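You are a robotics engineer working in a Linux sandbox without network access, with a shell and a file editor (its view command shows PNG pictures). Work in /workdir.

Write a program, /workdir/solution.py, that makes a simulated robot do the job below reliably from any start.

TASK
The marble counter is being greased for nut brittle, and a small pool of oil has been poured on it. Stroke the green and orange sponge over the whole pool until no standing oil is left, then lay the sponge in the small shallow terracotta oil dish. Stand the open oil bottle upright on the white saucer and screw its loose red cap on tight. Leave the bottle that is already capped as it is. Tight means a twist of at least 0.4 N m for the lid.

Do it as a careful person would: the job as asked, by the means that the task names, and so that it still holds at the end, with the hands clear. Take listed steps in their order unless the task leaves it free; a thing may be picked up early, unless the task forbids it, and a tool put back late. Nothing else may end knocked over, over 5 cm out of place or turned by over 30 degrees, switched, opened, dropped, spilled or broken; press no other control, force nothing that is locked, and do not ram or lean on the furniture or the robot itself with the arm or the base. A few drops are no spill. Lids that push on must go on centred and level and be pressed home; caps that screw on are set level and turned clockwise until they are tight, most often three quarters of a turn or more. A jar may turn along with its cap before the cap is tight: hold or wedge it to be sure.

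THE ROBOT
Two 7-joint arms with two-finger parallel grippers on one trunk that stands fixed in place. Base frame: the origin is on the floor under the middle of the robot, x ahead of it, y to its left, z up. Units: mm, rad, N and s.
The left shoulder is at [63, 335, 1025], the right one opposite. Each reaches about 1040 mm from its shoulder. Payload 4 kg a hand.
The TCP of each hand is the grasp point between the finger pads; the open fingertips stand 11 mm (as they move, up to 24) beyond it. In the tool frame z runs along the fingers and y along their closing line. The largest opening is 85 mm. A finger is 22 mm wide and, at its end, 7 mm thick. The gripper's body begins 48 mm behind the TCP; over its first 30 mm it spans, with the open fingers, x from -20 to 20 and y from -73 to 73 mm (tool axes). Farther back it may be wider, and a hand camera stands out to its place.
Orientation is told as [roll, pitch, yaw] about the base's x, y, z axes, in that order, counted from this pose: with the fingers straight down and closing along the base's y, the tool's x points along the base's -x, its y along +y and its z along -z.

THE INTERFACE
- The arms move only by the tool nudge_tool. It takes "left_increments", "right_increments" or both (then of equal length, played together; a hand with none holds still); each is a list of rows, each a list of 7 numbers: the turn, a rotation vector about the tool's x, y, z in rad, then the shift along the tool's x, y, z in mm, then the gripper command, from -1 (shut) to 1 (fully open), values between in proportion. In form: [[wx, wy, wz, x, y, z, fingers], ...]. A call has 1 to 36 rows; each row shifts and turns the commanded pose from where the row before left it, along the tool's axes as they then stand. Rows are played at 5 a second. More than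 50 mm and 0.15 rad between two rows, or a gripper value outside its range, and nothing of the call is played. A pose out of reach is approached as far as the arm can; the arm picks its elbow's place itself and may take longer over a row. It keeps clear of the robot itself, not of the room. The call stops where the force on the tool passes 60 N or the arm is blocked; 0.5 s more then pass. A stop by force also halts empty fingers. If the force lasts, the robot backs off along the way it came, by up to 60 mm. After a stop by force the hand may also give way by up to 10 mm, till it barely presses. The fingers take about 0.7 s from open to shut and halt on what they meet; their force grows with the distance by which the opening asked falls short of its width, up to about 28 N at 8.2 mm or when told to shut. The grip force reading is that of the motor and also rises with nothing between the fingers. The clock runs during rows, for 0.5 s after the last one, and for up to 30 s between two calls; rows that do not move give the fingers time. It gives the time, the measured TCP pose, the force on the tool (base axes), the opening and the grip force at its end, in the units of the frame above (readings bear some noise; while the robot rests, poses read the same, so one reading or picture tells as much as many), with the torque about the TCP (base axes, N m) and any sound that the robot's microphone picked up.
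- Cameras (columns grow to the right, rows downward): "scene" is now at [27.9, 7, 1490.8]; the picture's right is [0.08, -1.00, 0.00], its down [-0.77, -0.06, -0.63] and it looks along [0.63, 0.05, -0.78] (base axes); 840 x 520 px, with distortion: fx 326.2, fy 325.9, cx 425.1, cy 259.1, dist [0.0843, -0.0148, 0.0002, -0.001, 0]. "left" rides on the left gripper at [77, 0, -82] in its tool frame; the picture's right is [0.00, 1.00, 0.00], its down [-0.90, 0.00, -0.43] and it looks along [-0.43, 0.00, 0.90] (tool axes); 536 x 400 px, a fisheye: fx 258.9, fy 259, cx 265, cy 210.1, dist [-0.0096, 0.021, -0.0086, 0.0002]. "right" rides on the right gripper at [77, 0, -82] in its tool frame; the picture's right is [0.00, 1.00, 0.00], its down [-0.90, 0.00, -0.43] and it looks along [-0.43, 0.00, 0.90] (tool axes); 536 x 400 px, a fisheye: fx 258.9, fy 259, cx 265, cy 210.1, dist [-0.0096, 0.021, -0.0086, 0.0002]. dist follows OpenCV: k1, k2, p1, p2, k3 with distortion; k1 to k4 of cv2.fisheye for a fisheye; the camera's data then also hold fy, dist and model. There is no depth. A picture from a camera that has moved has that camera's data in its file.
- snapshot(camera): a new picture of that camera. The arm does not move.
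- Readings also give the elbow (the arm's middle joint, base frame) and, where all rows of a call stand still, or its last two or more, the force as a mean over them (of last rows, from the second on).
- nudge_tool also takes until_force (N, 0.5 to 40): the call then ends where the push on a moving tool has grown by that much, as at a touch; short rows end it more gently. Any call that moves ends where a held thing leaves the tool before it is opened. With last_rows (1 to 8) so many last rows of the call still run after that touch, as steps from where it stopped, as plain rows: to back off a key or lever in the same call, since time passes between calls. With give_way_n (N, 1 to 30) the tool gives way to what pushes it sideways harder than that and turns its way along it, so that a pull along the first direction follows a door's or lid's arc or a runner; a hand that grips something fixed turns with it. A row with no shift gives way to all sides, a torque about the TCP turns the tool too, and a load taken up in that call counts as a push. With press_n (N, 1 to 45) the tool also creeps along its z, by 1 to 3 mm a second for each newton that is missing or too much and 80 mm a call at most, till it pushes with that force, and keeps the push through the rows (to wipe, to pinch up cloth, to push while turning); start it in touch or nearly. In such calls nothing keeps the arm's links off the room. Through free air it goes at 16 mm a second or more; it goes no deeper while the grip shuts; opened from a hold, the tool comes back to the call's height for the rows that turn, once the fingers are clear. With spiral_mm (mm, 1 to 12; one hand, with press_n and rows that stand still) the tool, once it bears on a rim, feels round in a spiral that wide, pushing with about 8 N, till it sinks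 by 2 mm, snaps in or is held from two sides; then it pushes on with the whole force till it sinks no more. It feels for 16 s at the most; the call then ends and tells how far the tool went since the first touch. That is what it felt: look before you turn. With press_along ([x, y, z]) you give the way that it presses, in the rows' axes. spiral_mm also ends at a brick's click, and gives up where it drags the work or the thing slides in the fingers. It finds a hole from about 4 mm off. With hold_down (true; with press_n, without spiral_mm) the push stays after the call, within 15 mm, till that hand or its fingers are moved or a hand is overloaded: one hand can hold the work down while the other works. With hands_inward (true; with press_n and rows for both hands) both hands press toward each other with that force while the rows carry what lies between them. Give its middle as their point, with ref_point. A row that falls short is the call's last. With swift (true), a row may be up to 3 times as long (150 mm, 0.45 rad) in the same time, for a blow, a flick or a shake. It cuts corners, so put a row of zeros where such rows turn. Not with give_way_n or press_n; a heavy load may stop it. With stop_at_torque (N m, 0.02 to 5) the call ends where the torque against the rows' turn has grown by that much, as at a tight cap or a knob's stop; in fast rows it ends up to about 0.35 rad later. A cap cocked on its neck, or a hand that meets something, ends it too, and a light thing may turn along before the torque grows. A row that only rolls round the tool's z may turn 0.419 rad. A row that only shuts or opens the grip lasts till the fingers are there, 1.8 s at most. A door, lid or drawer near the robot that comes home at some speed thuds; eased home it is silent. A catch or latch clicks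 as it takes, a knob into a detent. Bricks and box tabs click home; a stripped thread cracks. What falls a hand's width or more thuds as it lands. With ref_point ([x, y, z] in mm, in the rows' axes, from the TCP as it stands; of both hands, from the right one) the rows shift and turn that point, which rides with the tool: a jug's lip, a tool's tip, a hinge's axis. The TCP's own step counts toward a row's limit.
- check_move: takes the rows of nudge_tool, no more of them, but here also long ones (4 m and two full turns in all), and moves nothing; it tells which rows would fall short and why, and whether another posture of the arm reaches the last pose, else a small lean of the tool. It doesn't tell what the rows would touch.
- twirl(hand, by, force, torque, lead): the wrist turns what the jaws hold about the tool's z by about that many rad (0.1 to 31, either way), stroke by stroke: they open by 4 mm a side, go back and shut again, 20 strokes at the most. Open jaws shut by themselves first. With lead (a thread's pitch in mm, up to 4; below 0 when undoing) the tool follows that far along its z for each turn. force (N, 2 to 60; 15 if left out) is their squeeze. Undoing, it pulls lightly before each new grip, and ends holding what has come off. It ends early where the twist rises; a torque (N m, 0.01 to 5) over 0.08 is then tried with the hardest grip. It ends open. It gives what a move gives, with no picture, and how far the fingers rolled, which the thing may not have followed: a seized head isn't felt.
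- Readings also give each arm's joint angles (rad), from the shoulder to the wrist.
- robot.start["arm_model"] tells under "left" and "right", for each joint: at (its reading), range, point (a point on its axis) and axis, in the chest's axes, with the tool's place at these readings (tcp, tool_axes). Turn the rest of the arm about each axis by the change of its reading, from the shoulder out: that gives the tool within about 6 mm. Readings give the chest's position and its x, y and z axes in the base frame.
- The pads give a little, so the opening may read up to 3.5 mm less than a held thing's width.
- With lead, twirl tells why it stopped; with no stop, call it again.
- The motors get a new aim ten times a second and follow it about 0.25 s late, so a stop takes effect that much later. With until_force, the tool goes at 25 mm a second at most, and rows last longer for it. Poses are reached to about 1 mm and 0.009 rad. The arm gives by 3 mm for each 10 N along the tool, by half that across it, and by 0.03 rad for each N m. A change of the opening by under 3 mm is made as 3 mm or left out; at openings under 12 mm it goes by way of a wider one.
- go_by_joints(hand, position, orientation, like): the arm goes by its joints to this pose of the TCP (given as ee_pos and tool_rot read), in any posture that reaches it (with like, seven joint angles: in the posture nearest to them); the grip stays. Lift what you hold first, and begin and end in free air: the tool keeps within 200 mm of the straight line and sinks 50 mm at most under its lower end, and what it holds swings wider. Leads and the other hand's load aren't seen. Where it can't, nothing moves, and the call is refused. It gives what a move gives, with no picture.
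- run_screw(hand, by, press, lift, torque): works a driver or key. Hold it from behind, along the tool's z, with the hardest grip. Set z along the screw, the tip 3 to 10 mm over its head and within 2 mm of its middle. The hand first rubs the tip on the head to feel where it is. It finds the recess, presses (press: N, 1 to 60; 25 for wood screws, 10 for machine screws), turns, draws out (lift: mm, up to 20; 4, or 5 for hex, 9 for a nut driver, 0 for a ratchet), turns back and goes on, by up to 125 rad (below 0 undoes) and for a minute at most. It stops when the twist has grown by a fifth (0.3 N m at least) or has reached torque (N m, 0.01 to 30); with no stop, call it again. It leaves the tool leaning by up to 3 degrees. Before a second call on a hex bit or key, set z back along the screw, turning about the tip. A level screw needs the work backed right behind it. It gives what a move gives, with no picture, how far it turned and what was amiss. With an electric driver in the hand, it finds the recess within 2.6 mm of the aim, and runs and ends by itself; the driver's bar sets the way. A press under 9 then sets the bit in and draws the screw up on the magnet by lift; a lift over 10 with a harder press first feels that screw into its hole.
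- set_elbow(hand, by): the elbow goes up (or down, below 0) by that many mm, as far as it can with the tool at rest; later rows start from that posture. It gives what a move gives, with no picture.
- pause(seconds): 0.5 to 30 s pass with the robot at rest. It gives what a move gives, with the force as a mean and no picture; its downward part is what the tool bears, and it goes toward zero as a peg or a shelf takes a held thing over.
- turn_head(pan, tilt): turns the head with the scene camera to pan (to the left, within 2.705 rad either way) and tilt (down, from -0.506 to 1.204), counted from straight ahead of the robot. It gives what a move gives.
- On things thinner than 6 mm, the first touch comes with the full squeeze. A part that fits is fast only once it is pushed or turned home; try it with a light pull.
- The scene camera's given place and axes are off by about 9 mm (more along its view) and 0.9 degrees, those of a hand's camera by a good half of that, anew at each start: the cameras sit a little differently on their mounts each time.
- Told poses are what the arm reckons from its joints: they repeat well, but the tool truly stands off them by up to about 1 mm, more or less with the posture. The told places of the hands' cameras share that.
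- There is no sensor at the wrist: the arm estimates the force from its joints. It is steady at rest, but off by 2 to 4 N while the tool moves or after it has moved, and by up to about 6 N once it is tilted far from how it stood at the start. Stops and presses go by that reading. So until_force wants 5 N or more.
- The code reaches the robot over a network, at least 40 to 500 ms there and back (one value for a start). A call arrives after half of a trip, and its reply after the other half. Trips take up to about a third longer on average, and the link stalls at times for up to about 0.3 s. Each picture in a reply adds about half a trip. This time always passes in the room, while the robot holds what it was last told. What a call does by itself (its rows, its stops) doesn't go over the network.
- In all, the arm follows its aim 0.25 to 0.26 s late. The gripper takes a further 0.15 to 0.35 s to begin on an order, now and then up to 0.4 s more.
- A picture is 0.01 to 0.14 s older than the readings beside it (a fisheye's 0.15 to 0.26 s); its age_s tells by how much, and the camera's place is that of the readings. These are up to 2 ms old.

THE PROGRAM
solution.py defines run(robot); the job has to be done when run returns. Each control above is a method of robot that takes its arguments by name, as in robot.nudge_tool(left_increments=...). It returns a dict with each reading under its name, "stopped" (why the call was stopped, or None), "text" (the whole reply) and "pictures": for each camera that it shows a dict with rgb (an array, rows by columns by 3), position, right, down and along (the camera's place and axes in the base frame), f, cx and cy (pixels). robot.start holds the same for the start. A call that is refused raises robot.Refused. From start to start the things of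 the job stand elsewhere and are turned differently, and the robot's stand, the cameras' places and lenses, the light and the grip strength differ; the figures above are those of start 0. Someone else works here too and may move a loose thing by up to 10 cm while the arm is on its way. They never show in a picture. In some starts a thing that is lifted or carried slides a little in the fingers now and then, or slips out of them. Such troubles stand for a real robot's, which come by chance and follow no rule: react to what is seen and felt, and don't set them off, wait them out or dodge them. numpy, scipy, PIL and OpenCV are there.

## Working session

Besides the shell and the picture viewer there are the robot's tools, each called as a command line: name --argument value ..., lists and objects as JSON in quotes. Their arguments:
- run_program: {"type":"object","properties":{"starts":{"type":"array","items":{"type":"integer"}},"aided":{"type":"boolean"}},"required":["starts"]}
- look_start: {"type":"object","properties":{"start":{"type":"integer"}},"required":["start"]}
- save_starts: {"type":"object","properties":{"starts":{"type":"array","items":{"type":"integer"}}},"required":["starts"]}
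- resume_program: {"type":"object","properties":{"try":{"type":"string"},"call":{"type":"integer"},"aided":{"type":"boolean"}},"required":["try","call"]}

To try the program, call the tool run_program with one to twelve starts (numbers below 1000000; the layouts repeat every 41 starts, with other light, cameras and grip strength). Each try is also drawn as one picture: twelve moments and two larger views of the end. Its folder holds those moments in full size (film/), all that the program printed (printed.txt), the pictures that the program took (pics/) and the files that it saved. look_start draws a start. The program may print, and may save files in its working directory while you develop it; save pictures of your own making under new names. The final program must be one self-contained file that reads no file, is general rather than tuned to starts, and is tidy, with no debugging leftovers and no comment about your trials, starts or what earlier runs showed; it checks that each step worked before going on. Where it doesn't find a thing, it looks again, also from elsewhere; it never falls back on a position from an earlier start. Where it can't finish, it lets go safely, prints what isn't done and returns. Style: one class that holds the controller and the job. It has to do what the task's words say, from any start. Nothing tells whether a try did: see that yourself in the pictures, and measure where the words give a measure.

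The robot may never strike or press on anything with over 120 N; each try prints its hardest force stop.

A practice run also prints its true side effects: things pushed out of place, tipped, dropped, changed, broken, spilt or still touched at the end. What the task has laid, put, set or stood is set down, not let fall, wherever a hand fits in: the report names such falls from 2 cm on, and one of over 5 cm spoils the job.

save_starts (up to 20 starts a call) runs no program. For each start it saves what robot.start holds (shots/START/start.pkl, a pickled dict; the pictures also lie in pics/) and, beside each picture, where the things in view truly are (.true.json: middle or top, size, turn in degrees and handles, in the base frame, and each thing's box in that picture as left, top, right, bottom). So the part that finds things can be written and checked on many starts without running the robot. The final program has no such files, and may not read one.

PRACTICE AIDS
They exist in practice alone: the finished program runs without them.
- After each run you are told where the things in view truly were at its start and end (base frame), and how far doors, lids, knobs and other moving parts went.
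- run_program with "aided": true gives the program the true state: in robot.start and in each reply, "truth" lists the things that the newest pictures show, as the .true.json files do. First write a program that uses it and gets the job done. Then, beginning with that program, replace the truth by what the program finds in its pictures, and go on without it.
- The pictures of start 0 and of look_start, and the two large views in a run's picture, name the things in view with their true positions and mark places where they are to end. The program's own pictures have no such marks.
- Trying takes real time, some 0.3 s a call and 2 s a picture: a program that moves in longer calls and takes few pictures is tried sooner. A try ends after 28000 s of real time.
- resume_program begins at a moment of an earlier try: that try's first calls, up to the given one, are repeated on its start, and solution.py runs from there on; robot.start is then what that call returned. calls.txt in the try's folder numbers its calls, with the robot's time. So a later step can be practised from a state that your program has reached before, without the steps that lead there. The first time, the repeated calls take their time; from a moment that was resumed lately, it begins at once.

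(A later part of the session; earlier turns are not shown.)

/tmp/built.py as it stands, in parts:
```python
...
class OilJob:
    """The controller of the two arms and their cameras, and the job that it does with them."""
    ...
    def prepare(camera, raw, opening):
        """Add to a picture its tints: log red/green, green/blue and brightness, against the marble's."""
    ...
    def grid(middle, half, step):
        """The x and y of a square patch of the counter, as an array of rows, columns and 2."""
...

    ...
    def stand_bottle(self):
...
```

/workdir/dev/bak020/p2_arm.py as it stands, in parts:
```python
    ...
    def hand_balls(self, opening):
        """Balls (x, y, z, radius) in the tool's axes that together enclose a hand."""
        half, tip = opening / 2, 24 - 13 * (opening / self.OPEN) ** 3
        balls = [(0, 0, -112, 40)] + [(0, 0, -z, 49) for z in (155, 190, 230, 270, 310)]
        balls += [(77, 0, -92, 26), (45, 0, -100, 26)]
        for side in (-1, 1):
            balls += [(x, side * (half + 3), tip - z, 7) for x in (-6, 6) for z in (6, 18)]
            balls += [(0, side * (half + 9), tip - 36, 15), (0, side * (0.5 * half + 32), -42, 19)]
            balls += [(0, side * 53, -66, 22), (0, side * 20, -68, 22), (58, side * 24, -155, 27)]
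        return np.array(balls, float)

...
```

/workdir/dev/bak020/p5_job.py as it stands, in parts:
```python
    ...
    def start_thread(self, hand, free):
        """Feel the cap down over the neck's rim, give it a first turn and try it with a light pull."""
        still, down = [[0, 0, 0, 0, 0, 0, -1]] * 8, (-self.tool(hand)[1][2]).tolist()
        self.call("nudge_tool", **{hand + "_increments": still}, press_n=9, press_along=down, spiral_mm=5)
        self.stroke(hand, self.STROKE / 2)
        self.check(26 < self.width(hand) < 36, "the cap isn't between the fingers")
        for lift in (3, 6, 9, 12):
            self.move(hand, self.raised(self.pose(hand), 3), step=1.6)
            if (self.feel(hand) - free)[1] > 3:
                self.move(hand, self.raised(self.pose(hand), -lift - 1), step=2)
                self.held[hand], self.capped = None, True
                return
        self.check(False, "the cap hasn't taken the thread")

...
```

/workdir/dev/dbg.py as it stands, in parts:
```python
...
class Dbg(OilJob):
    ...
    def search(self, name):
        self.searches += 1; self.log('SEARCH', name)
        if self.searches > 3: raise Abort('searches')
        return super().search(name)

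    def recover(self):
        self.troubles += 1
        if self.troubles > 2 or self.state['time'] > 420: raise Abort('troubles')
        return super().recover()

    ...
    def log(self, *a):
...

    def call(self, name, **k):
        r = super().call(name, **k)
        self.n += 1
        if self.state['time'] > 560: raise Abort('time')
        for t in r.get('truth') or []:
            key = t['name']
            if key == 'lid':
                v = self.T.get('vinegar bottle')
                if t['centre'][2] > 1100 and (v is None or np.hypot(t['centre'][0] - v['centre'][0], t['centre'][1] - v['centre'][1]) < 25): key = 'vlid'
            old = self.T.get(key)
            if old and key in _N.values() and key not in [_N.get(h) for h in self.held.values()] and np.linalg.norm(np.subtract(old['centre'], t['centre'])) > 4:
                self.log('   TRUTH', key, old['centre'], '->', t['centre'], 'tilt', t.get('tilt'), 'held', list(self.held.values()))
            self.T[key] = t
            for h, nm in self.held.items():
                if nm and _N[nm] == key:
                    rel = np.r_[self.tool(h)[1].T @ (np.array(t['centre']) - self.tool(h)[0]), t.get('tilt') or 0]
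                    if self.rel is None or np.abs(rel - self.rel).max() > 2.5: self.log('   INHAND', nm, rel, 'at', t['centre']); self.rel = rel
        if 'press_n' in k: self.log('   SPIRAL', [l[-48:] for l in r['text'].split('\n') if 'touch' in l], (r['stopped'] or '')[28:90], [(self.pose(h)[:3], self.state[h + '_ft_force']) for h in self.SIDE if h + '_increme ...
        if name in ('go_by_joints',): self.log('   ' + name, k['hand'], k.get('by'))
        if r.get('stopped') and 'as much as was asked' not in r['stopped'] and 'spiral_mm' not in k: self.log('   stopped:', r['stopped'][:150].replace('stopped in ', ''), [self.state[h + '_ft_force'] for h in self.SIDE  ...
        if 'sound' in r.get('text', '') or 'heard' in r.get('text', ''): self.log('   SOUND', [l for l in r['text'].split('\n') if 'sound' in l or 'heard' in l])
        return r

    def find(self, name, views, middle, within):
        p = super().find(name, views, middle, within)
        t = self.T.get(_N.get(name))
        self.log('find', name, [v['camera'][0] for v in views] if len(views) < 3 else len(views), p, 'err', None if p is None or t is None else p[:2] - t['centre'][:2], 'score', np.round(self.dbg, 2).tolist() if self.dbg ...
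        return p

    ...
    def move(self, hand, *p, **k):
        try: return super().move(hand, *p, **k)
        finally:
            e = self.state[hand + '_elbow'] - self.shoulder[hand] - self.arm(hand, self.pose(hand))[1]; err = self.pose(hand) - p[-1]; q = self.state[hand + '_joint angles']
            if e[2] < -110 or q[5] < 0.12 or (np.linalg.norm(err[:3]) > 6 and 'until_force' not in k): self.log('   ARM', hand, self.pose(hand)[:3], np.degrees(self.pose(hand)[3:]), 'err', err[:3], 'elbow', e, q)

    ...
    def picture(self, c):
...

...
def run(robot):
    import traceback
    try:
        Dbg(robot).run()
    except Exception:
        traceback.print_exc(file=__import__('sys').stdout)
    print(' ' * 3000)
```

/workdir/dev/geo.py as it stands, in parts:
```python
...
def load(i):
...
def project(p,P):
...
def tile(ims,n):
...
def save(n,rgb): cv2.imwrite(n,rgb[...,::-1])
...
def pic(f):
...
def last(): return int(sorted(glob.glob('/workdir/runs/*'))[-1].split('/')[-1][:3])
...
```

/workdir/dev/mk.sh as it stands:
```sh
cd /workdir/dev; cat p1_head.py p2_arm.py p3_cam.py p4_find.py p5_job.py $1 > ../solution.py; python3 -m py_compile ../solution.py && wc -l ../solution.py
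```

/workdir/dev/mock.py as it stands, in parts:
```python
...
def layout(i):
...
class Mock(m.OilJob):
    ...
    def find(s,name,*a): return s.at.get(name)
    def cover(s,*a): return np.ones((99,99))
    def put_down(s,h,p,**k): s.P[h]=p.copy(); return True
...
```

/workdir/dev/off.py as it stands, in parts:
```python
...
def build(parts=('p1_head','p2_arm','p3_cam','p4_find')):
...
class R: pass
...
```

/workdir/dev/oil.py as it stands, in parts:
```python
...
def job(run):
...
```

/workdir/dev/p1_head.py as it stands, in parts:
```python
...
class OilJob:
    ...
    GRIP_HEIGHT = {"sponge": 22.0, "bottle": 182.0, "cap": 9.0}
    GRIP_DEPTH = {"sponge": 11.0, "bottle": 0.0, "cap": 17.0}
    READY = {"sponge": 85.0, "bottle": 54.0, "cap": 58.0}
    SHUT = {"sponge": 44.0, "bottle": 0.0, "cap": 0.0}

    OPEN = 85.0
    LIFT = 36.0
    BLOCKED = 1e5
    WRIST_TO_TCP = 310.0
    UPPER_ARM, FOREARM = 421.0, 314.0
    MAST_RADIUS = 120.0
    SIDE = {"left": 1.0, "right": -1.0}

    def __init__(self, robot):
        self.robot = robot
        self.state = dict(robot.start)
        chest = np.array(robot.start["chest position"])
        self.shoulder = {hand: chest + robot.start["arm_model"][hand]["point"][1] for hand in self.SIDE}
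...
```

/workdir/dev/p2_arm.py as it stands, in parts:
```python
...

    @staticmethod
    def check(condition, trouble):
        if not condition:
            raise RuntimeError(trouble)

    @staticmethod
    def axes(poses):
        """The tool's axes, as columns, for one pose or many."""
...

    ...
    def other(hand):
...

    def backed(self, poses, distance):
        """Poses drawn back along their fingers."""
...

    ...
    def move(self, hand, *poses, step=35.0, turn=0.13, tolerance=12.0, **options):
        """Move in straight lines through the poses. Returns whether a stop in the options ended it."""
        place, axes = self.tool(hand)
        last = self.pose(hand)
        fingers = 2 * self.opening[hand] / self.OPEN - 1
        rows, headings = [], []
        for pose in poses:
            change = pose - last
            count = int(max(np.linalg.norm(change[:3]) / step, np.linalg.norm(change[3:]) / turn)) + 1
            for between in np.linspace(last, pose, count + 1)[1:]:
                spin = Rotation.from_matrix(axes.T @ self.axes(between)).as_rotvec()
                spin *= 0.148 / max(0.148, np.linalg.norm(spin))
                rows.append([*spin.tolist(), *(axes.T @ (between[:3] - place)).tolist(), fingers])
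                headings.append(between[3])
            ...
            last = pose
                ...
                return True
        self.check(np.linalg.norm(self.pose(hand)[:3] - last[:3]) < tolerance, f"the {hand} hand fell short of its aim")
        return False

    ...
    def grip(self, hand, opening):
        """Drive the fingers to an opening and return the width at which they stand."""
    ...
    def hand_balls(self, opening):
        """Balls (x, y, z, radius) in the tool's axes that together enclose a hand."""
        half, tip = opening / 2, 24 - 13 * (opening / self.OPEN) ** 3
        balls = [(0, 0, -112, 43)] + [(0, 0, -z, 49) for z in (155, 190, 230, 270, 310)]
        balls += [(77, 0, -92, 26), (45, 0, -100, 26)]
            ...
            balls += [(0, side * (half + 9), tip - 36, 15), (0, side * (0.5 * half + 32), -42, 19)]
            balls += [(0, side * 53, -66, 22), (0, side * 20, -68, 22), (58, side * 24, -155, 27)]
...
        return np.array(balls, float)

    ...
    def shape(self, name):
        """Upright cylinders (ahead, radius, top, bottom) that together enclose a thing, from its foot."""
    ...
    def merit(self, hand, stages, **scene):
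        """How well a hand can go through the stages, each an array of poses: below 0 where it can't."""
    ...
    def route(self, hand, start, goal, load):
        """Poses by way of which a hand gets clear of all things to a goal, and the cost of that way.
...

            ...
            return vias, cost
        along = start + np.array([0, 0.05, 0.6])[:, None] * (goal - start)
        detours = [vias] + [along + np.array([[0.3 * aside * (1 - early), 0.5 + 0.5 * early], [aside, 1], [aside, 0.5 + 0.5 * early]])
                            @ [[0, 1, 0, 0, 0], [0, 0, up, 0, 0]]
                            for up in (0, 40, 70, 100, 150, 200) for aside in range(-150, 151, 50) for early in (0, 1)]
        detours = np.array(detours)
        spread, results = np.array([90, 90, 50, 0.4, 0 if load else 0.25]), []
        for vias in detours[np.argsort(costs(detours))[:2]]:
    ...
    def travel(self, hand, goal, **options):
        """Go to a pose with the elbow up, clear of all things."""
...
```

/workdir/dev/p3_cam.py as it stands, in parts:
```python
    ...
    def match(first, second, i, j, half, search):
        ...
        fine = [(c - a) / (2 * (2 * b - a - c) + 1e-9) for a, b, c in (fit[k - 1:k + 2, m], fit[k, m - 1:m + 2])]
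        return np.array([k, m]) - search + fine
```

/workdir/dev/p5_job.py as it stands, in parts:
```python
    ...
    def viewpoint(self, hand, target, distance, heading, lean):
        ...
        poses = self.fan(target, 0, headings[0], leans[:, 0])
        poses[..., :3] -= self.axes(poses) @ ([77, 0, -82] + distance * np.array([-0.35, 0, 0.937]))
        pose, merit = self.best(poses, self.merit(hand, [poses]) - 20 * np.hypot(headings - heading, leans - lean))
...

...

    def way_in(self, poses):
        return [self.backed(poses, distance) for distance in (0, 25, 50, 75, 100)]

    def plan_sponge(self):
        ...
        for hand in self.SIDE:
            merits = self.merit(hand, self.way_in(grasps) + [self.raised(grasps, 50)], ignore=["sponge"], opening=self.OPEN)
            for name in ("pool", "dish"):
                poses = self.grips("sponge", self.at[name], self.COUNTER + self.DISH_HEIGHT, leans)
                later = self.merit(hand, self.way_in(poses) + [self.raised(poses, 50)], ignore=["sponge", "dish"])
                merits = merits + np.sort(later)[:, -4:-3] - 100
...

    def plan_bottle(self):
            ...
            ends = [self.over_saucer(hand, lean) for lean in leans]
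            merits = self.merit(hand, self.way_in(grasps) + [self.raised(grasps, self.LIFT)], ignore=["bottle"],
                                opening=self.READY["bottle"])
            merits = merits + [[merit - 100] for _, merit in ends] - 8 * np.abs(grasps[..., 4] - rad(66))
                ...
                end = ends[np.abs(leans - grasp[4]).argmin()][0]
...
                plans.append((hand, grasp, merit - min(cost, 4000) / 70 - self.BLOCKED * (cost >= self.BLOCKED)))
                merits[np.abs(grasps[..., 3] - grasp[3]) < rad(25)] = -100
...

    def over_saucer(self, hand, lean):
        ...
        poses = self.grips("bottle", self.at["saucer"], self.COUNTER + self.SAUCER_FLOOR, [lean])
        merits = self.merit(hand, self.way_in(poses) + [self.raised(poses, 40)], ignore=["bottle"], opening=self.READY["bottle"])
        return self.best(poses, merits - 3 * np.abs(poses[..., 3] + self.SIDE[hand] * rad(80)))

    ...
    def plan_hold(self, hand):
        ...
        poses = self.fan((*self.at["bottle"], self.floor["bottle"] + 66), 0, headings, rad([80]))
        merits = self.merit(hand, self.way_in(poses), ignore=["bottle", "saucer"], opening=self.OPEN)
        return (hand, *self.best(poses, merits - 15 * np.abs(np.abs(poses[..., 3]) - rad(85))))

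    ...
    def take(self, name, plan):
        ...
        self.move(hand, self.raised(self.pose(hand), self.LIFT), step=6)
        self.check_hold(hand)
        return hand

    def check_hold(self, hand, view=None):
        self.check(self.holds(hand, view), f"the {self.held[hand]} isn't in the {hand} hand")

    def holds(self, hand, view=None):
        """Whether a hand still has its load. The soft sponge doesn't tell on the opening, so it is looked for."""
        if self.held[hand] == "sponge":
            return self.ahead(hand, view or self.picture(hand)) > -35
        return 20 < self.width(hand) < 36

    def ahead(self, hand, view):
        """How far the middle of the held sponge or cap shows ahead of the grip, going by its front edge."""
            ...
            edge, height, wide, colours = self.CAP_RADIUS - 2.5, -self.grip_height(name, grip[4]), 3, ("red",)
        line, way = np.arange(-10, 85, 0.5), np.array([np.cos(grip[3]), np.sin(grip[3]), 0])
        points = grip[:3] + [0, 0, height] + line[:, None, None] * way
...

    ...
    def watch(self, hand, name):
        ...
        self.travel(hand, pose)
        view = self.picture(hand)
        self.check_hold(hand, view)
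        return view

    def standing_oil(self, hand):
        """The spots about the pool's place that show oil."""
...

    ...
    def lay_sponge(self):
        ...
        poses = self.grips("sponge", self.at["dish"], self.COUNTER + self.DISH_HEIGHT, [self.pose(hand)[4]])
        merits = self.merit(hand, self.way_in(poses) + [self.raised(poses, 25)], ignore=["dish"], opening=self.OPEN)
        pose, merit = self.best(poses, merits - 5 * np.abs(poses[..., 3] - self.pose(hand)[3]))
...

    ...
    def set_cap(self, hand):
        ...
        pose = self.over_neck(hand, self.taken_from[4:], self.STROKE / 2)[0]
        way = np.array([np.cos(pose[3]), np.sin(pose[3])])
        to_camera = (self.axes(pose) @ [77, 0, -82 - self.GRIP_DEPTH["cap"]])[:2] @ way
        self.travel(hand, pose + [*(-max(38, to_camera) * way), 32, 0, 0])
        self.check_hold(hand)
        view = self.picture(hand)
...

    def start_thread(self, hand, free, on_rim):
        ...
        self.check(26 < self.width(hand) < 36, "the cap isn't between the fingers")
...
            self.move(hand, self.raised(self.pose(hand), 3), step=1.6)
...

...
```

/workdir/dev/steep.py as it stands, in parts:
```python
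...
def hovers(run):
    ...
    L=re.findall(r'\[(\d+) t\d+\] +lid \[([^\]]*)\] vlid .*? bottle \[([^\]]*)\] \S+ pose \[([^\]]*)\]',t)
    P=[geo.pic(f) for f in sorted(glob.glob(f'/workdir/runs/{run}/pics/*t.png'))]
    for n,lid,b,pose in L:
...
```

```bash
cd /workdir/dev; sh mk.sh dbg.py; python3 - <<'E'
s=open('p2_arm.py').read()
a="            balls += [(0, side * 53, -66, 22), (0, side * 20, -68, 22), (58, side * 24, -155, 27)]\n"
assert a in s
open('p2_arm.py','w').write(s.replace(a,a+"            balls += [(-40, side * 8, -z, 17) for z in (94, 110)]\n"))
E
cat > box2.py <<'E'
from off import *
from geo import *
m=build(); r=R(); r.start=load(22); j=m.OilJob(r)
from oil import job
j.mount=job('021_start22')[0].mount
d='/workdir/runs/024_start22/'; ims=[]
F=[f for f in sorted(glob.glob(d+'pics/*t.png')) if '000' not in f]
for f,(hand,pose) in zip(F,json.load(open(d+'poses.json'))):
    p=pic(f); v=j.prepare(j.other(hand),p,85); pose=np.array(pose); A=j.axes(pose)
    K=2; o=np.array([178,0]); im=cv2.resize(p['rgb'][0:260,178:358],None,fx=K,fy=K,interpolation=cv2.INTER_CUBIC); im=(255*(im/255)**0.55).astype(np.uint8)
    for x,y,z,rr in j.hand_balls(85):
        c=pose[:3]+A@[x,y,z]; dd=np.linalg.norm(c-p['position']); cv2.circle(im,tuple(((j.project(v,c)-o+.5)*K).astype(int).tolist()),int(K*259*np.arcsin(rr/dd)),(255,0,0) if x==-40 else (255,255,0),1)
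    ims.append(im)
save('/tmp/a.png',tile(ims,3))
E
python3 box2.py
```

```text
1304 ../solution.py
```

View /tmp/a.png

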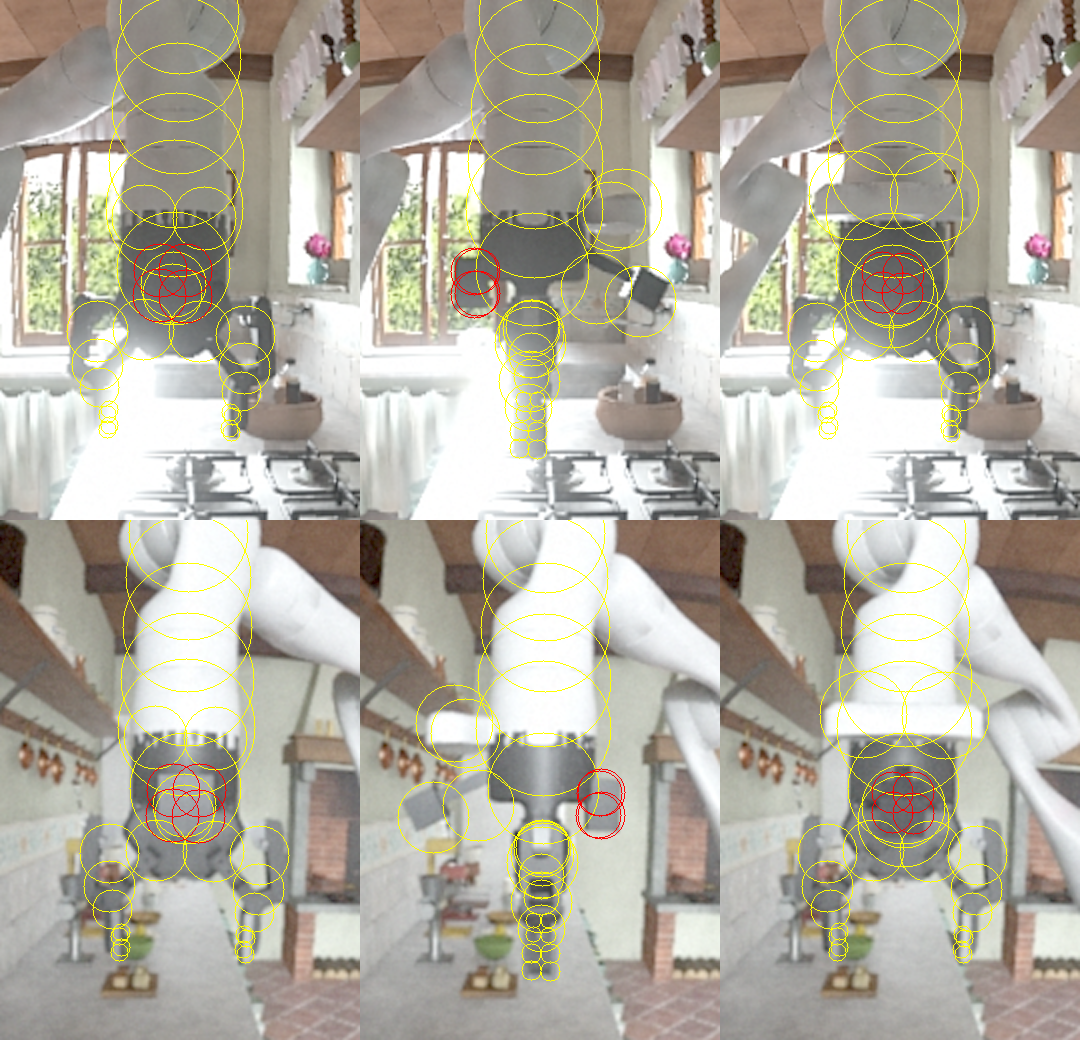

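```bash
cd /workdir/dev; grep -n "40, side \* 8" p2_arm.py; python3 - <<'E'
def sub(f,a,b,n=1):
    s=open(f).read(); assert s.count(a)==n,(f,a,s.count(a)); open(f,'w').write(s.replace(a,b))
sub('p2_arm.py','[(0, 0, -112, 40)]','[(0, 0, -112, 43)]')
sub('p5_job.py','for lift in (3, 6, 9, 12):','for lift in range(3, 22, 3):')
E
export OMP_NUM_THREADS=1; python3 mock.py 0 2>&1 | cut -c1-230
```

```text
124:            balls += [(-40, side * 8, -z, 17) for z in (94, 110)]
0 b[753.  29.] 7s sponge:l -101/15 m209 bottle:l -60/66 m182 [bottle room26 up14 c388] bottle:r 90/80 m144 cap:l -20/18 m140 screw 0/9 m123
1 b[830.  12.] 8s sponge:l -100/10 m217 bottle:r 60/69 m134 [bottle room23 up46 c1359] bottle:l -140/80 m119 cap:r 0/0 m186 screw 90/0 m134
2 b[896. 114.] 9s sponge:l -90/5 m226 bottle:l -40/57 m126 [bottle room20 up64 c1498] bottle:r 100/80 m141 cap:l -30/15 m153 screw 0/6 m126
3 b[774. -17.] 9s sponge:r 31/10 m226 [sponge room8 up27 c359] bottle:r 70/66 m183 [bottle room25 up14 c439] bottle:r 90/80 m143 cap:l -30/30 m133 screw -10/18 m119
4 b[938.  53.] 7s sponge:r 74/5 m229 bottle:l -35/72 m128 [bottle room12 up69 c1578] bottle:l -100/80 m115 cap:r 0/6 m172 screw 130/0 m129
5 b[862.  49.] 8s sponge:r 6/5 m228 bottle:l -20/54 m139 [bottle room12 up48 c1391] bottle:l -100/80 m115 cap:r 0/0 m182 screw 130/0 m129
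6 b[743. 110.] 9s sponge:r 19/20 m220 [sponge room10 up28 c294] bottle:r 75/69 m183 [bottle room26 up14 c404] bottle:r 90/80 m144 cap:l -20/18 m140 screw 0/9 m123
7 b[794. -82.] 8s sponge:r 74/30 m205 bottle:r 65/66 m182 [bottle room25 up14 c436] bottle:l -90/80 m119 cap:r 10/12 m160 screw 80/0 m128
8 b[805. -50.] 7s sponge:r 102/25 m216 bottle:r 65/66 m179 [bottle room18 up14 c673] bottle:l -90/80 m118 cap:r 70/12 m126 screw 80/0 m128
9 b[912. 132.] 7s sponge:r 38/15 m224 bottle:l -10/57 m142 [bottle room12 up50 c1371] bottle:l -130/80 m117 cap:r 10/9 m172 screw 100/0 m133
10 b[739. 123.] 8s sponge:r 2/15 m202 bottle:r 70/66 m183 [bottle room26 up14 c437] bottle:r 90/80 m144 cap:l -30/30 m133 screw 0/24 m110
11 b[685. -20.] 9s sponge:l 7/0 m216 bottle:r 90/66 m183 [bottle room26 up14 c419] bottle:l -110/80 m118 cap:r 0/3 m180 screw 120/0 m131
12 b[929. 108.] 8s sponge:l -87/15 m223 bottle:l -35/66 m132 [bottle room12 up46 c1464] bottle:r 100/80 m141 cap:l -30/15 m154 screw -30/6 m128
13 b[960.  60.] 7s sponge:r 50/25 m219 bottle:l -30/69 m126 [bottle room12 up54 c1484] bottle:r 90/80 m144 cap:l -30/18 m145 screw -10/15 m120
14 b[746. -76.] 8s sponge:l -65/10 m226 bottle:r 75/60 m182 [bottle room22 up14 c484] bottle:l -130/80 m117 cap:r 10/9 m173 screw 100/0 m133
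15 b[880.  56.] 10s sponge:r -90/5 m223 bottle:l -15/57 m139 [bottle room12 up63 c1521] bottle:l -100/80 m115 cap:r 0/0 m182 screw 130/0 m129
16 b[696.  -9.] 9s sponge:r -12/10 m229 bottle:r 80/66 m184 [bottle room25 up14 c402] bottle:r 100/80 m141 cap:l -30/15 m146 screw -10/12 m123
17 b[ 811. -111.] 9s sponge:r 47/25 m219 bottle:r 65/69 m182 [bottle room24 up14 c413] bottle:l -80/80 m119 cap:r 10/15 m153 screw 80/3 m127
18 b[876. 123.] 10s sponge:l 16/0 m234 bottle:l -10/54 m145 [bottle room12 up59 c1464] bottle:l -130/80 m117 cap:r 0/3 m183 screw 100/0 m133
19 b[934.  64.] 8s sponge:r 29/20 m223 bottle:l -35/72 m135 [bottle room12 up46 c1388] bottle:l -130/80 m115 cap:r 0/6 m175 screw 100/0 m132
20 b[743.  29.] 8s sponge:l -109/10 m206 bottle:r 80/69 m181 [bottle room26 up14 c465] bottle:r 100/80 m141 cap:l -30/15 m154 screw 0/6 m126
21 b[665.  27.] 8s sponge:l -42/0 m233 bottle:l -80/66 m185 [bottle room26 up14 c346] bottle:r 100/80 m141 cap:l -30/15 m154 screw -30/9 m127
22 b[859.  74.] 10s sponge:r 69/15 m216 bottle:l -30/57 m129 [bottle room12 up67 c1526] bottle:l -100/80 m119 cap:r 0/3 m179 screw 130/0 m130
23 b[ 747. -121.] 9s sponge:r -3/10 m228 bottle:r 75/66 m183 [bottle room25 up14 c457] bottle:l -100/80 m116 cap:r 0/6 m172 screw 130/0 m129
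24 b[779. -26.] 8s sponge:r 25/20 m223 bottle:r 70/66 m183 [bottle room26 up14 c419] bottle:l -90/80 m119 cap:r 10/15 m157 screw 80/0 m128
25 b[711. -52.] 9s sponge:l -87/0 m229 bottle:r 80/63 m181 [bottle room16 up14 c505] bottle:l -120/80 m118 cap:r 0/3 m182 screw 110/0 m132
26 b[702. -58.] 10s sponge:r 69/5 m229 bottle:r 85/66 m182 [bottle room24 up14 c506] bottle:l -100/80 m114 cap:r 0/3 m179 screw 130/0 m130
27 b[748. -90.] 8s sponge:r 109/20 m208 bottle:r 75/66 m184 [bottle room25 up14 c396] bottle:l -90/80 m117 cap:r 0/6 m170 screw 80/0 m128
28 b[795. -74.] 8s sponge:l -39/15 m222 bottle:r 65/66 m182 [bottle room22 up14 c472] bottle:r 90/80 m144 cap:l -20/18 m140 screw 0/6 m124
29 b[897.  60.] 7s sponge:l -1/10 m228 bottle:r 50/84 m125 [bottle room19 up59 c1635] bottle:r 100/80 m141 cap:l -30/15 m146 screw -30/9 m125
```

```bash
cd /workdir/dev; cat > sweep.py <<'E'
from mock import *
from multiprocessing import Pool
L={i:layout(i) for i in range(30)}
def one(k):
    rg=np.random.default_rng(k); i=int(rg.integers(30)); at=dict(L[i]); off=at['cap']-[720,-50]
    while 1:
        p=off+[rg.uniform(920,1012),rg.uniform(60,190)]
        if np.linalg.norm(p-at['capped bottle'])>88 and np.linalg.norm(p-at['mortar'])>112: break
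    at['bottle']=p; at['sponge']=np.r_[at['dish'],0.]
    for n in('capped bottle','mortar'): at[n]=at[n]+rg.normal(0,1.5,2)
    j=Mock(i,at); j.floor['sponge']=950
    try: j.stand_bottle()
    except RuntimeError as e: j.log.append('FAIL '+str(e))
    return f'{off} {p-off} '+' '.join(j.log)
if __name__=='__main__':
    print([ (L[i]['bottle']-L[i]['cap']+[720,-50]).astype(int).tolist() for i in L if (L[i]['bottle']-L[i]['cap'])[0]>190])
    for o in Pool(2).imap(one,range(70)): print(o[:140])
E
export OMP_NUM_THREADS=1; python3 sweep.py > /tmp/sweep.txt; head -1 /tmp/sweep.txt; grep -c . /tmp/sweep.txt; grep "FAIL\|!reach\|room[0-9] \|room-" /tmp/sweep.txt; tail -n +2 /tmp/sweep.txt | grep -o " m-\?[0-9]*" | sort -n -k1.3 | head -12 | tr '\n' ' '
```

```text
[[930, 112], [946, 114], [988, 153], [962, 149], [962, 182], [979, 108], [1010, 110], [980, 156], [976, 173], [984, 164], [959, 124], [947, 110]]
71
[  0. -50.] [1005.2   95.6] bottle:r 35/87 m-100127 FAIL the bottle can't be reached
[0. 0.] [1000.1   88.4] bottle:l -35/75 m-100127 FAIL the bottle can't be reached
 m-100127  m-100127  m117  m121  m121  m122  m123  m124  m125  m125  m125  m126 
```

```bash
cd /workdir/dev; python3 - <<'E'
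def sub(f,a,b,n=1):
    s=open(f).read(); assert s.count(a)==n,(f,a,s.count(a)); open(f,'w').write(s.replace(a,b))
J='p5_job.py'; F='p4_find.py'; A='p2_arm.py'; H='p1_head.py'; C='p3_cam.py'
s=open(F).read(); open(F,'w').write(''.join(l for l in s.splitlines(True) if 'self.dbg' not in l))
sub(J,'''    def check_hold(self, hand, view=None):
        self.check(self.holds(hand, view), f"the {self.held[hand]} isn't in the {hand} hand")

    def holds(self, hand, view=None):
        """Whether a hand still has its load. The soft sponge doesn't tell on the opening, so it is looked for."""
        if self.held[hand] == "sponge":
            return self.ahead(hand, view or self.picture(hand)) > -35
''','''    def check_hold(self, hand):
        self.check(self.holds(hand), f"the {self.held[hand]} isn't in the {hand} hand")

    def holds(self, hand):
        """Whether a hand still has its load. The soft sponge tells on the grip's force, not on its opening."""
        if self.held[hand] == "sponge":
            return self.state[hand + "_grip_force"] > 1.5
''')
sub(J,'''        view = self.picture(hand)
        self.check_hold(hand, view)
        return view
''','''        self.check_hold(hand)
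        return self.picture(hand)
''')
sub(J,'''        view = self.picture(hand)
        self.check_hold(hand, view)
        pose[:2] -= self.ahead(hand, view) * np.array([np.cos(pose[3]), np.sin(pose[3])])
''','''        self.check_hold(hand)
        pose[:2] -= self.ahead(hand, self.picture(hand)).clip(-20, 20) * self.way(pose)
''')
sub(J,'        way = np.array([np.cos(pose[3]), np.sin(pose[3])])\n','        way = self.way(pose)\n')
sub(J,'line, way = np.arange(-10, 85, 0.5), np.array([np.cos(grip[3]), np.sin(grip[3]), 0])','line, way = np.arange(-10, 85, 0.5), np.r_[self.way(grip), 0]')
sub(A,'''    @staticmethod
    def raised(poses, height):''','''    @staticmethod
    def way(pose):
        """The level direction of a pose's heading."""
        return np.array([np.cos(pose[3]), np.sin(pose[3])])

    @staticmethod
    def raised(poses, height):''')
# long lines
sub(A,'''        self.check(np.linalg.norm(self.pose(hand)[:3] - last[:3]) < tolerance, f"the {hand} hand fell short of its aim")
''','''        error = np.linalg.norm(self.pose(hand)[:3] - last[:3])
        self.check(error < tolerance, f"the {hand} hand fell short of its aim")
''')
sub(A,'''        along = start + np.array([0, 0.05, 0.6])[:, None] * (goal - start)
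        detours = [vias] + [along + np.array([[0.3 * aside * (1 - early), 0.5 + 0.5 * early], [aside, 1], [aside, 0.5 + 0.5 * early]])
                            @ [[0, 1, 0, 0, 0], [0, 0, up, 0, 0]]
                            for up in (0, 40, 70, 100, 150, 200) for aside in range(-150, 151, 50) for early in (0, 1)]
        detours = np.array(detours)
''','''        along, detours = start + np.array([0, 0.05, 0.6])[:, None] * (goal - start), [vias]
        gradual, steep = [[0.3, 0.5], [1, 1], [1, 0.5]], [[0, 1], [1, 1], [1, 1]]
        for up, aside, shares in product((0, 40, 70, 100, 150, 200), range(-150, 151, 50), (gradual, steep)):
            detours.append(along + np.array(shares) @ [[0, aside, 0, 0, 0], [0, 0, up, 0, 0]])
        detours = np.array(detours)
''')
sub(J,'''            merits = self.merit(hand, self.way_in(grasps) + [self.raised(grasps, 50)], ignore=["sponge"], opening=self.OPEN)
''','''            merits = self.merit(hand, self.ways(grasps, 50), ignore=["sponge"], opening=self.OPEN)
''')
sub(J,'''    def way_in(self, poses):
        return [self.backed(poses, distance) for distance in (0, 25, 50, 75, 100)]
''','''    def ways(self, poses, lift):
        """The stages by which a hand comes to poses along its fingers and rises from them."""
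        return [self.backed(poses, distance) for distance in (0, 25, 50, 75, 100)] + [self.raised(poses, lift)]
''')
sub(J,'self.way_in(poses) + [self.raised(poses, 50)]','self.ways(poses, 50)')
sub(J,'''self.way_in(grasps) + [self.raised(grasps, self.LIFT)], ignore=["bottle"],
                                opening=self.READY["bottle"])''','''self.ways(grasps, self.LIFT), ignore=["bottle"], opening=self.READY["bottle"])''')
sub(J,'self.way_in(poses) + [self.raised(poses, 40)]','self.ways(poses, 40)')
sub(J,'self.way_in(grasps) + [self.raised(grasps, 50)]','self.ways(grasps, 50)')
sub(J,'self.way_in(poses) + [self.raised(poses, 25)]','self.ways(poses, 25)')
sub(J,'self.merit(hand, self.way_in(poses), ignore','self.merit(hand, self.ways(poses, 0), ignore')
sub(J,'''                cost = self.route(hand, self.raised(grasp, self.LIFT), self.raised(end, 45), "bottle")[1] if merit > 0 else self.BLOCKED
''','''                cost = self.BLOCKED
                if merit > 0:
                    cost = self.route(hand, self.raised(grasp, self.LIFT), self.raised(end, 45), "bottle")[1]
''')
sub(C,'        return np.array([k, m]) - search + fine\n\n','        return np.array([k, m]) - search + fine\n')
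# names for the camera's place on the hand
sub(H,'    WRIST_TO_TCP = 310.0\n','    CAMERA = np.array([77.0, 0.0, -82.0])\n    WRIST_TO_TCP = 310.0\n')
sub(J,'@ ([77, 0, -82] + distance','@ (self.CAMERA + distance')
sub(J,'(self.axes(pose) @ [77, 0, -82 - self.GRIP_DEPTH["cap"]])[:2] @ way','(self.axes(pose) @ (self.CAMERA - [0, 0, self.GRIP_DEPTH["cap"]]))[:2] @ way')
sub(J,'''        self.travel(hand, pose + [*(-max(38, to_camera) * way), 32, 0, 0])
''','''        self.travel(hand, pose + [*(-max(38, to_camera) * way), 32, 0, 0])  # the camera looks down into the neck
''')
sub('dbg.py',''', 'score', np.round(self.dbg, 2).tolist() if self.dbg.dtype != np.float32 else [round(float(x), 2) for x in self.dbg])''',')')
sub('dbg.py',"'elbow', e, q)","'F', self.state[hand + '_ft_force'], 'elbow', e[2].round())")
sub('dbg.py',"if e[2] < -110 or q[5] < 0.12 or (np.linalg.norm(err[:3]) > 6","if e[2] < -140 or q[5] < 0.12 or (np.linalg.norm(err[:3]) > 4")
sub('dbg.py',"    def standing_oil(self, hand):","""    def holds(self, hand):
        h = super().holds(hand)
        if self.held[hand] == 'sponge' and self.state[hand + '_grip_force'] < 4.5: self.log('HOLDS', h, self.state[hand + '_grip_force'])
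        return h

    def standing_oil(self, hand):""")
E
sh mk.sh; awk 'length>120 {print FILENAME": "FNR": "length}' ../solution.py; python3 -m pyflakes ../solution.py 2>&1 | head; sed -n '/the steps of the job/,$p' p5_job.py
```

```text
1192 ../solution.py
../solution.py: 993: 122
python3.13: No module named pyflakes
    # ------------------------------------------------------------------ the steps of the job

    def watch(self, hand, name):
        """Hold the sponge aside and take a picture of a thing's place past it."""
        now = self.pose(hand)
        poses = self.fan((*self.at[name], self.COUNTER), 0, rad(np.arange(-170, 171, 10)), [now[4]])
        poses[..., :3] -= self.axes(poses) @ [85, 0, 0]
        poses = self.backed(poses, (self.COUNTER + 95 - poses[0, 0, 2]) / np.cos(now[4]))
        merits = self.merit(hand, [poses], load="sponge") - 0.15 * np.linalg.norm(poses[..., :2] - self.middle, axis=-1)
        pose, merit = self.best(poses, merits - 3 * np.abs(poses[..., 3] - now[3]))
        self.check(merit > 0, f"there is no room to look at the {name}")
        self.travel(hand, pose)
        self.check_hold(hand)
        return self.picture(hand)

    def standing_oil(self, hand):
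        """The spots about the pool's place that show oil."""
        grid = self.grid(self.at["pool"], 60, 1.0)
        tint, seen = self.layer(self.watch(hand, "pool"), grid, self.COUNTER)
        sponge = cv2.dilate(np.uint8(self.colour(tint, "green") | self.colour(tint, "soaked")), np.ones((15, 15)))
        near = np.linalg.norm(grid - self.at["pool"], axis=-1) < 55
        oil = seen & near & (sponge == 0) & self.colour(tint, "oil film")
        return grid[cv2.morphologyEx(np.uint8(oil), cv2.MORPH_OPEN, np.ones((2, 2))) > 0]

    def wipe_pool(self):
        hand = self.holder_of("sponge") or self.take("sponge", self.plan_sponge)
        middle = self.at["pool"]
        for press in (2.5, 3.5, 4.5, 4.5):
            path = self.strokes(hand, middle)
            self.travel(hand, self.raised(path[0], 35))
            self.settle(hand, self.raised(path[0], 10))
            self.move(hand, *self.raised(path, -press), self.raised(path[-1], 35), step=12)
            oil = self.standing_oil(hand)
            if len(oil) < 12:
                return
            middle = oil.mean(0)
        self.check(False, "oil is still standing")

    def strokes(self, hand, middle):
        """Poses for strokes to and fro over a spot, shortened where other things are near."""
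        lanes = np.array([(-45, -20), (45, -20), (45, 20), (-45, 20), (-45, 0), (45, 0)])
        poses = self.grips("sponge", middle, self.COUNTER, [self.pose(hand)[4]])[0]
        share = np.linspace(0, 1, 11)[:, None, None]
        way = np.exp(1j * poses[:, 3]) * (lanes @ [1, 1j])[:, None] * share
        paths = poses + np.stack([way.real, way.imag] + [0 * way.real] * 3, -1)
        roomy = self.room(hand, paths, load="sponge") > np.minimum(7, 25 * share - 2)
        free = np.cumprod(roomy & (self.reach(hand, paths) > 0), axis=0).sum(0)
        choice = (free.sum(0) + 3 * free.min(0) - np.abs(poses[:, 3] - self.pose(hand)[3])).argmax()
        self.check(free[:, choice].min() > 0, "there is no room to wipe")
        return paths[free[:, choice] - 1, np.arange(len(lanes)), choice]

    def lay_sponge(self):
        hand = self.holder_of("sponge") or self.take("sponge", self.plan_sponge)
        for _ in range(4):
            shift = self.see("dish", self.watch(hand, "dish"))
            if shift is None:
                self.search("dish")
            elif np.linalg.norm(shift) < 15:
                break
        poses = self.grips("sponge", self.at["dish"], self.COUNTER + self.DISH_HEIGHT, [self.pose(hand)[4]])
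        merits = self.merit(hand, self.ways(poses, 25), ignore=["dish"], opening=self.OPEN)
        pose, merit = self.best(poses, merits - 5 * np.abs(poses[..., 3] - self.pose(hand)[3]))
        self.check(merit > 0, "the dish can't be reached")
        self.travel(hand, self.raised(pose, 22))
        self.check_hold(hand)
        pose[:2] -= self.ahead(hand, self.picture(hand)).clip(-20, 20) * self.way(pose)
        self.settle(hand, self.raised(pose, 16))
        self.move(hand, self.raised(pose, -4), step=2.5, until_force=5)
        self.check(self.pose(hand)[2] < pose[2] + 12, "something is in the way of the sponge")
        self.let_go(hand)
        self.at["sponge"], self.floor["sponge"] = np.r_[self.at["dish"], pose[3]], self.COUNTER + 20
        view = self.picture(hand)
        shift = self.see("sponge", view)
        around = self.cover(view, self.grid(self.at["sponge"], 60, 1.0), self.COUNTER + 20, ["terracotta", "red"], 54, 40)
        if shift is None or np.linalg.norm(shift) > 20 or around[60, 60] < 0.04:
            self.floor["sponge"] = self.COUNTER + 8
            self.check(False, "the sponge isn't in the dish")

    def stand_bottle(self):
        hand = self.take("bottle", self.plan_bottle)
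        watcher = self.other(hand)
        for _ in range(5):
            pose, merit = self.over_saucer(hand, self.taken_from[4])
            self.check(merit > 0, "the saucer can't be reached")
            self.travel(hand, self.raised(pose, 45))
            self.check_hold(hand)
            self.post(watcher, "saucer", 0, 310)
            shift = self.see("saucer", self.picture(watcher))
            if shift is not None and np.linalg.norm(shift) < 12:
                break
            self.park(watcher)
            if shift is None:
                self.search("saucer")
        else:
            self.check(False, "the saucer doesn't stay in its place")
        pose[:2] += shift / 2
        self.settle(hand, self.raised(pose, 26), 1.5)
        self.check(self.put_down(hand, pose, above=22), "the saucer isn't under the bottle")
        self.let_go(hand)
        self.at["bottle"], self.floor["bottle"] = self.at["saucer"], self.COUNTER + self.SAUCER_FLOOR
        self.check_bottle(hand)

    def check_bottle(self, hand):
        """See that the bottle's top is over the saucer's middle, and take both hands away."""
        if self.see("bottle", self.picture(hand)) is None:
            self.search("bottle")
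        self.check(np.linalg.norm(self.at["bottle"] - self.at["saucer"]) < 18, "the bottle isn't upright on the saucer")
        self.park(hand)
        self.park(self.other(hand))

    def feel(self, hand):
        """The twist and the pull between the cap and the bottle, as both hands feel them."""
        self.call("pause", seconds=0.6)
        holder = self.other(hand)
        twist = self.state[hand + "_torque"][2] - self.state[holder + "_torque"][2]
        pull = self.state[holder + "_ft_force"][2] - self.state[hand + "_ft_force"][2]
        return np.array([twist, pull]) / 2

    def hold_bottle(self):
        """Grip the bottle's body with one hand. Returns the other hand, which is left for the cap."""
        def merit(hand):
            for_cap = self.plan_turn(hand) if self.capped else self.plan_cap(hand)
            return for_cap[2] + self.plan_hold(self.other(hand))[2]

        hand = max(self.SIDE, key=merit)
        holder = self.approach("bottle", lambda: self.plan_hold(self.other(hand)), self.OPEN, hand)
        self.check(60 < self.grip(holder, 0) < 72, "the bottle isn't in the hand that is to hold it")
        return hand

    def set_cap(self, hand):
        """Fetch the cap, set it level on the neck and start its thread."""
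        self.take("cap", lambda: self.plan_cap(hand))
        pose = self.over_neck(hand, self.taken_from[4:], self.STROKE / 2)[0]
        way = self.way(pose)
        to_camera = (self.axes(pose) @ (self.CAMERA - [0, 0, self.GRIP_DEPTH["cap"]]))[:2] @ way
        self.travel(hand, pose + [*(-max(38, to_camera) * way), 32, 0, 0])  # the camera looks down into the neck
        self.check_hold(hand)
        view = self.picture(hand)
        shift = self.see("bottle", view, 20)
        self.check(shift is not None, "the bottle's neck doesn't show")
        # A cap that sits low in the fingers also seems to be ahead, so only part of that is made up for.
        pose[:2] += shift - 0.7 * self.ahead(hand, view).clip(-12, 12) * way
        self.move(hand, self.raised(pose, 25), self.raised(pose, 14), step=10)
        self.settle(hand, self.raised(pose, 14), 0.5)
        free = self.feel(hand)
        self.check(self.put_down(hand, pose, above=13, below=18), "the neck isn't under the cap")
        self.start_thread(hand, free, on_rim=self.pose(hand)[2] > pose[2] + 3)

    def start_thread(self, hand, free, on_rim):
        """Press the cap down over the neck, give it a first turn and try it with a light pull."""
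        still, down = [[0, 0, 0, 0, 0, 0, -1]] * 8, (-self.tool(hand)[1][2]).tolist()
        feeling = {"spiral_mm": 5} if on_rim else {}
        self.call("nudge_tool", **{hand + "_increments": still}, press_n=9, press_along=down, **feeling)
        self.stroke(hand, self.STROKE / 2)
        self.check(26 < self.width(hand) < 36, "the cap isn't between the fingers")
        for lift in range(3, 22, 3):
            self.move(hand, self.raised(self.pose(hand), 3), step=1.6)
            if (self.feel(hand) - free)[1] > 3:
                self.move(hand, self.raised(self.pose(hand), -lift - 1), step=2, until_force=10)
                self.held[hand], self.capped = None, True
                return
        self.check(False, "the cap hasn't taken the thread")

    def stroke(self, hand, angle):
        """Turn the cap clockwise by up to an angle. Returns whether it has come tight."""
        rest, first = self.feel(hand), self.pose(hand)
        arc = [self.turned(first, part) for part in np.linspace(0, angle, 7)[1:]]
        if not self.move(hand, *arc, turn=0.075, stop_at_torque=0.35):
            return False
        twist = 0.0
        for _ in range(7):
            self.move(hand, self.turned(self.pose(hand), 0.08), turn=0.041)
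            twist = max(twist, (self.feel(hand) - rest)[0])
            if twist > self.TIGHT:
                break
        return twist > 0.85 * self.TIGHT

    def screw(self, hand):
        """Take new grips on the cap and turn it till both hands feel that it is tight."""
        _, begin, merit = self.plan_turn(hand)
        self.check(merit > 0, "there is no room to turn the cap")
        depth, begin = self.GRIP_DEPTH["cap"], self.raised(begin, -1.5)
        for _ in range(7):
            self.grip(hand, 46)
            on_axis = np.linspace(self.backed(self.pose(hand), -depth), self.backed(begin, -depth), 4)
            self.move(hand, *self.backed(on_axis[1:], depth), turn=0.14)
            self.settle(hand, begin)
            self.check(26 < self.grip(hand, 0) < 36, "the cap isn't between the fingers")
            if self.stroke(hand, self.STROKE):
                return
        self.check(False, "the cap doesn't get tight")

    def cap_bottle(self):
        self.capped = self.find("cap on bottle", [self.picture("scene")], self.at["bottle"], 25) is not None
        if self.capped:
            self.at.pop("cap", None)
        elif "cap" not in self.at:
            self.search("cap")
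        hand = self.hold_bottle()
        if self.capped:
            self.approach("bottle", lambda: self.plan_turn(hand), self.READY["cap"])
            free = self.feel(hand)
            self.grip(hand, 0)
            self.start_thread(hand, free, on_rim=True)
        else:
            self.set_cap(hand)
            del self.at["cap"]
        self.screw(hand)
        self.grip(hand, self.READY["cap"])
        self.move(hand, self.raised(self.pose(hand), 45), step=12)
        self.let_go(self.other(hand))
        self.check_bottle(hand)

    def put_back(self, hand):
        """Carry a hand's load back over the place where it was taken."""
        if self.held[hand] and self.holds(hand):
            self.move(hand, self.raised(self.pose(hand), 14), step=4)
            self.travel(hand, self.raised(self.taken_from, 20))

    def release(self, hand):
        """Set down what a hand still holds, or note where it has slipped out, and draw the hand back."""
        name, pose = self.held[hand], self.pose(hand)
        if name and self.holds(hand):
            self.put_down(hand, self.raised(pose, self.taken_from[2] - pose[2]), below=18)
        elif name:
            self.floor[name] = self.COUNTER
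        if name:
            self.at[name] = np.r_[pose[:2], self.at[name][2:]]
        if not self.is_home(hand):
            self.let_go(hand)

    def recover(self):
        """Empty both hands, the upper one first, take them away and see where their loads have got to."""
        hands = sorted(self.SIDE, key=lambda hand: -self.pose(hand)[2])
        loads = [name for name in self.held.values() if name]
        for hand in hands:
            self.attempt("putting back", self.put_back, hand)
            self.attempt("letting go", self.release, hand)
        for hand in hands:
            self.attempt("clearing the hands", self.park, hand)
        for name in loads:
            self.attempt("looking again", self.search, name)

    def attempt(self, title, action, *arguments):
        """Do something and return whether it went well."""
        try:
            action(*arguments)
        except (RuntimeError, ValueError, LookupError, self.robot.Refused) as trouble:
            print(f"While {title}: {trouble}.")
            return False
        return True

    def run(self):
        steps = {
            "finding the things": self.survey,
            "wiping up the pool": self.wipe_pool,
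            "laying the sponge in the dish": self.lay_sponge,
            "standing the bottle on the saucer": self.stand_bottle,
            "screwing the cap on": self.cap_bottle,
        }
        for index, (title, step) in enumerate(steps.items()):
            for _ in range(4):
                if self.attempt(title, step):
                    break
                self.recover()
            else:
                print("Not done:", ", ".join(list(steps)[index:]))
                return
        print("The job is done.")


def run(robot):
    OilJob(robot).run()
```

```bash
cd /workdir/dev; python3 - <<'E'
def sub(f,a,b,n=1):
    s=open(f).read(); assert s.count(a)==n,(f,a,s.count(a)); open(f,'w').write(s.replace(a,b))
sub('p5_job.py','''        around = self.cover(view, self.grid(self.at["sponge"], 60, 1.0), self.COUNTER + 20, ["terracotta", "red"], 54, 40)
        if shift is None or np.linalg.norm(shift) > 20 or around[60, 60] < 0.04:
''','''        grid = self.grid(self.at["sponge"], 60, 1.0)
        dish_around = self.cover(view, grid, self.COUNTER + 20, ["terracotta", "red"], 54, inner=40)[60, 60]
        if shift is None or np.linalg.norm(shift) > 20 or dish_around < 0.04:
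''')
sub('mock.py','def cover(s,*a):','def cover(s,*a,**k):')
sub('dbg.py','self.searches > 3','self.searches > 7')
sub('dbg.py',"self.state['time'] > 420","self.state['time'] > 620")
sub('dbg.py',"self.state['time'] > 560","self.state['time'] > 760")
s=open('dbg.py').read()
s=s.replace('''

def run(robot):''','''

class Wrong(Dbg):
    """Believes each thing to be up to 10 cm from where it is."""
    done = set()

    def spoil(self, k):
        if k in self.done: return
        self.done.add(k); at = self.at
        rg = np.random.default_rng(int(self.robot.start['left_ee_pos'][0] * 10) + len(self.done))
        R = {'pool': 35, 'sponge': 54, 'dish': 52, 'saucer': 68, 'cap': 16, 'bottle': 34, 'capped bottle': 34, 'mortar': 63}
        off = at['mortar'] - [925, -15]
        for _ in range(900):
            a = rg.uniform(0, 6.28); p = at[k][:2] + rg.uniform(50, 100) * np.array([np.cos(a), np.sin(a)]); q = p - off
            if all(np.linalg.norm(p - at[n][:2]) > R[n] + R[k] + 14 for n in R if n != k and n in at) and 345 + R[k] < q[0] < 1000 - R[k] and -110 + R[k] * .7 < q[1] < 205 - R[k]:
                self.log('SPOIL', k, at[k], '->', p); at[k] = np.r_[p, at[k][2:] + rg.uniform(-.6, .6)]; return

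    def wipe_pool(self): self.spoil('sponge'); super().wipe_pool()
    def lay_sponge(self): self.spoil('dish'); super().lay_sponge()
    def stand_bottle(self): self.spoil('bottle'); self.spoil('saucer'); super().stand_bottle()
    def cap_bottle(self): self.spoil('cap'); super().cap_bottle()


def run(robot):''').replace('Dbg(robot).run()','Wrong(robot).run()')
open('wrong.py','w').write(s)
E
export OMP_NUM_THREADS=1; python3 mock.py 3 2>&1 | grep -c . ; python3 mock.py 3 2>&1 | grep "FAIL\|!reach\|Error" | cut -c1-260; sh mk.sh wrong.py
```

```text
30
21 moved bottle to [579.2  36.1] b[579.2  36.1] 0s sponge:l -42/20 m-39 FAIL the sponge can't be reached
1335 ../solution.py
```

```bash
cd /workdir/dev; python3 - <<'E'
from off import *
from geo import *
from oil import job
ims=[]
for s in (22,23,24,25,26,27,28,29,55,59,60,45):
    j,d,pool=job(f'021_start{s}')
    P=[pic(f) for f in sorted(glob.glob(d+'/pics/*t.png'))]
    P=[p for p in P if 68<int(p['file'].split('/')[-1][:3])<100]
    p=min(P,key=lambda p:np.linalg.norm(p['position']-[*pool,1100])); cam=p['file'].split('_')[-1][:-4]
    v=j.prepare(cam,p,46); g=j.grid(pool,80,0.8); px=j.project(v,np.dstack([g,np.full(g.shape[:2],930)])).astype(np.float32)
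    im=cv2.remap(p['rgb'],px,None,cv2.INTER_LINEAR); cv2.putText(im,str(s),(5,18),0,0.6,(255,255,0),1); ims.append(im)
save('/tmp/a.png',tile(ims,6))
E
```

```text
(no output)
```

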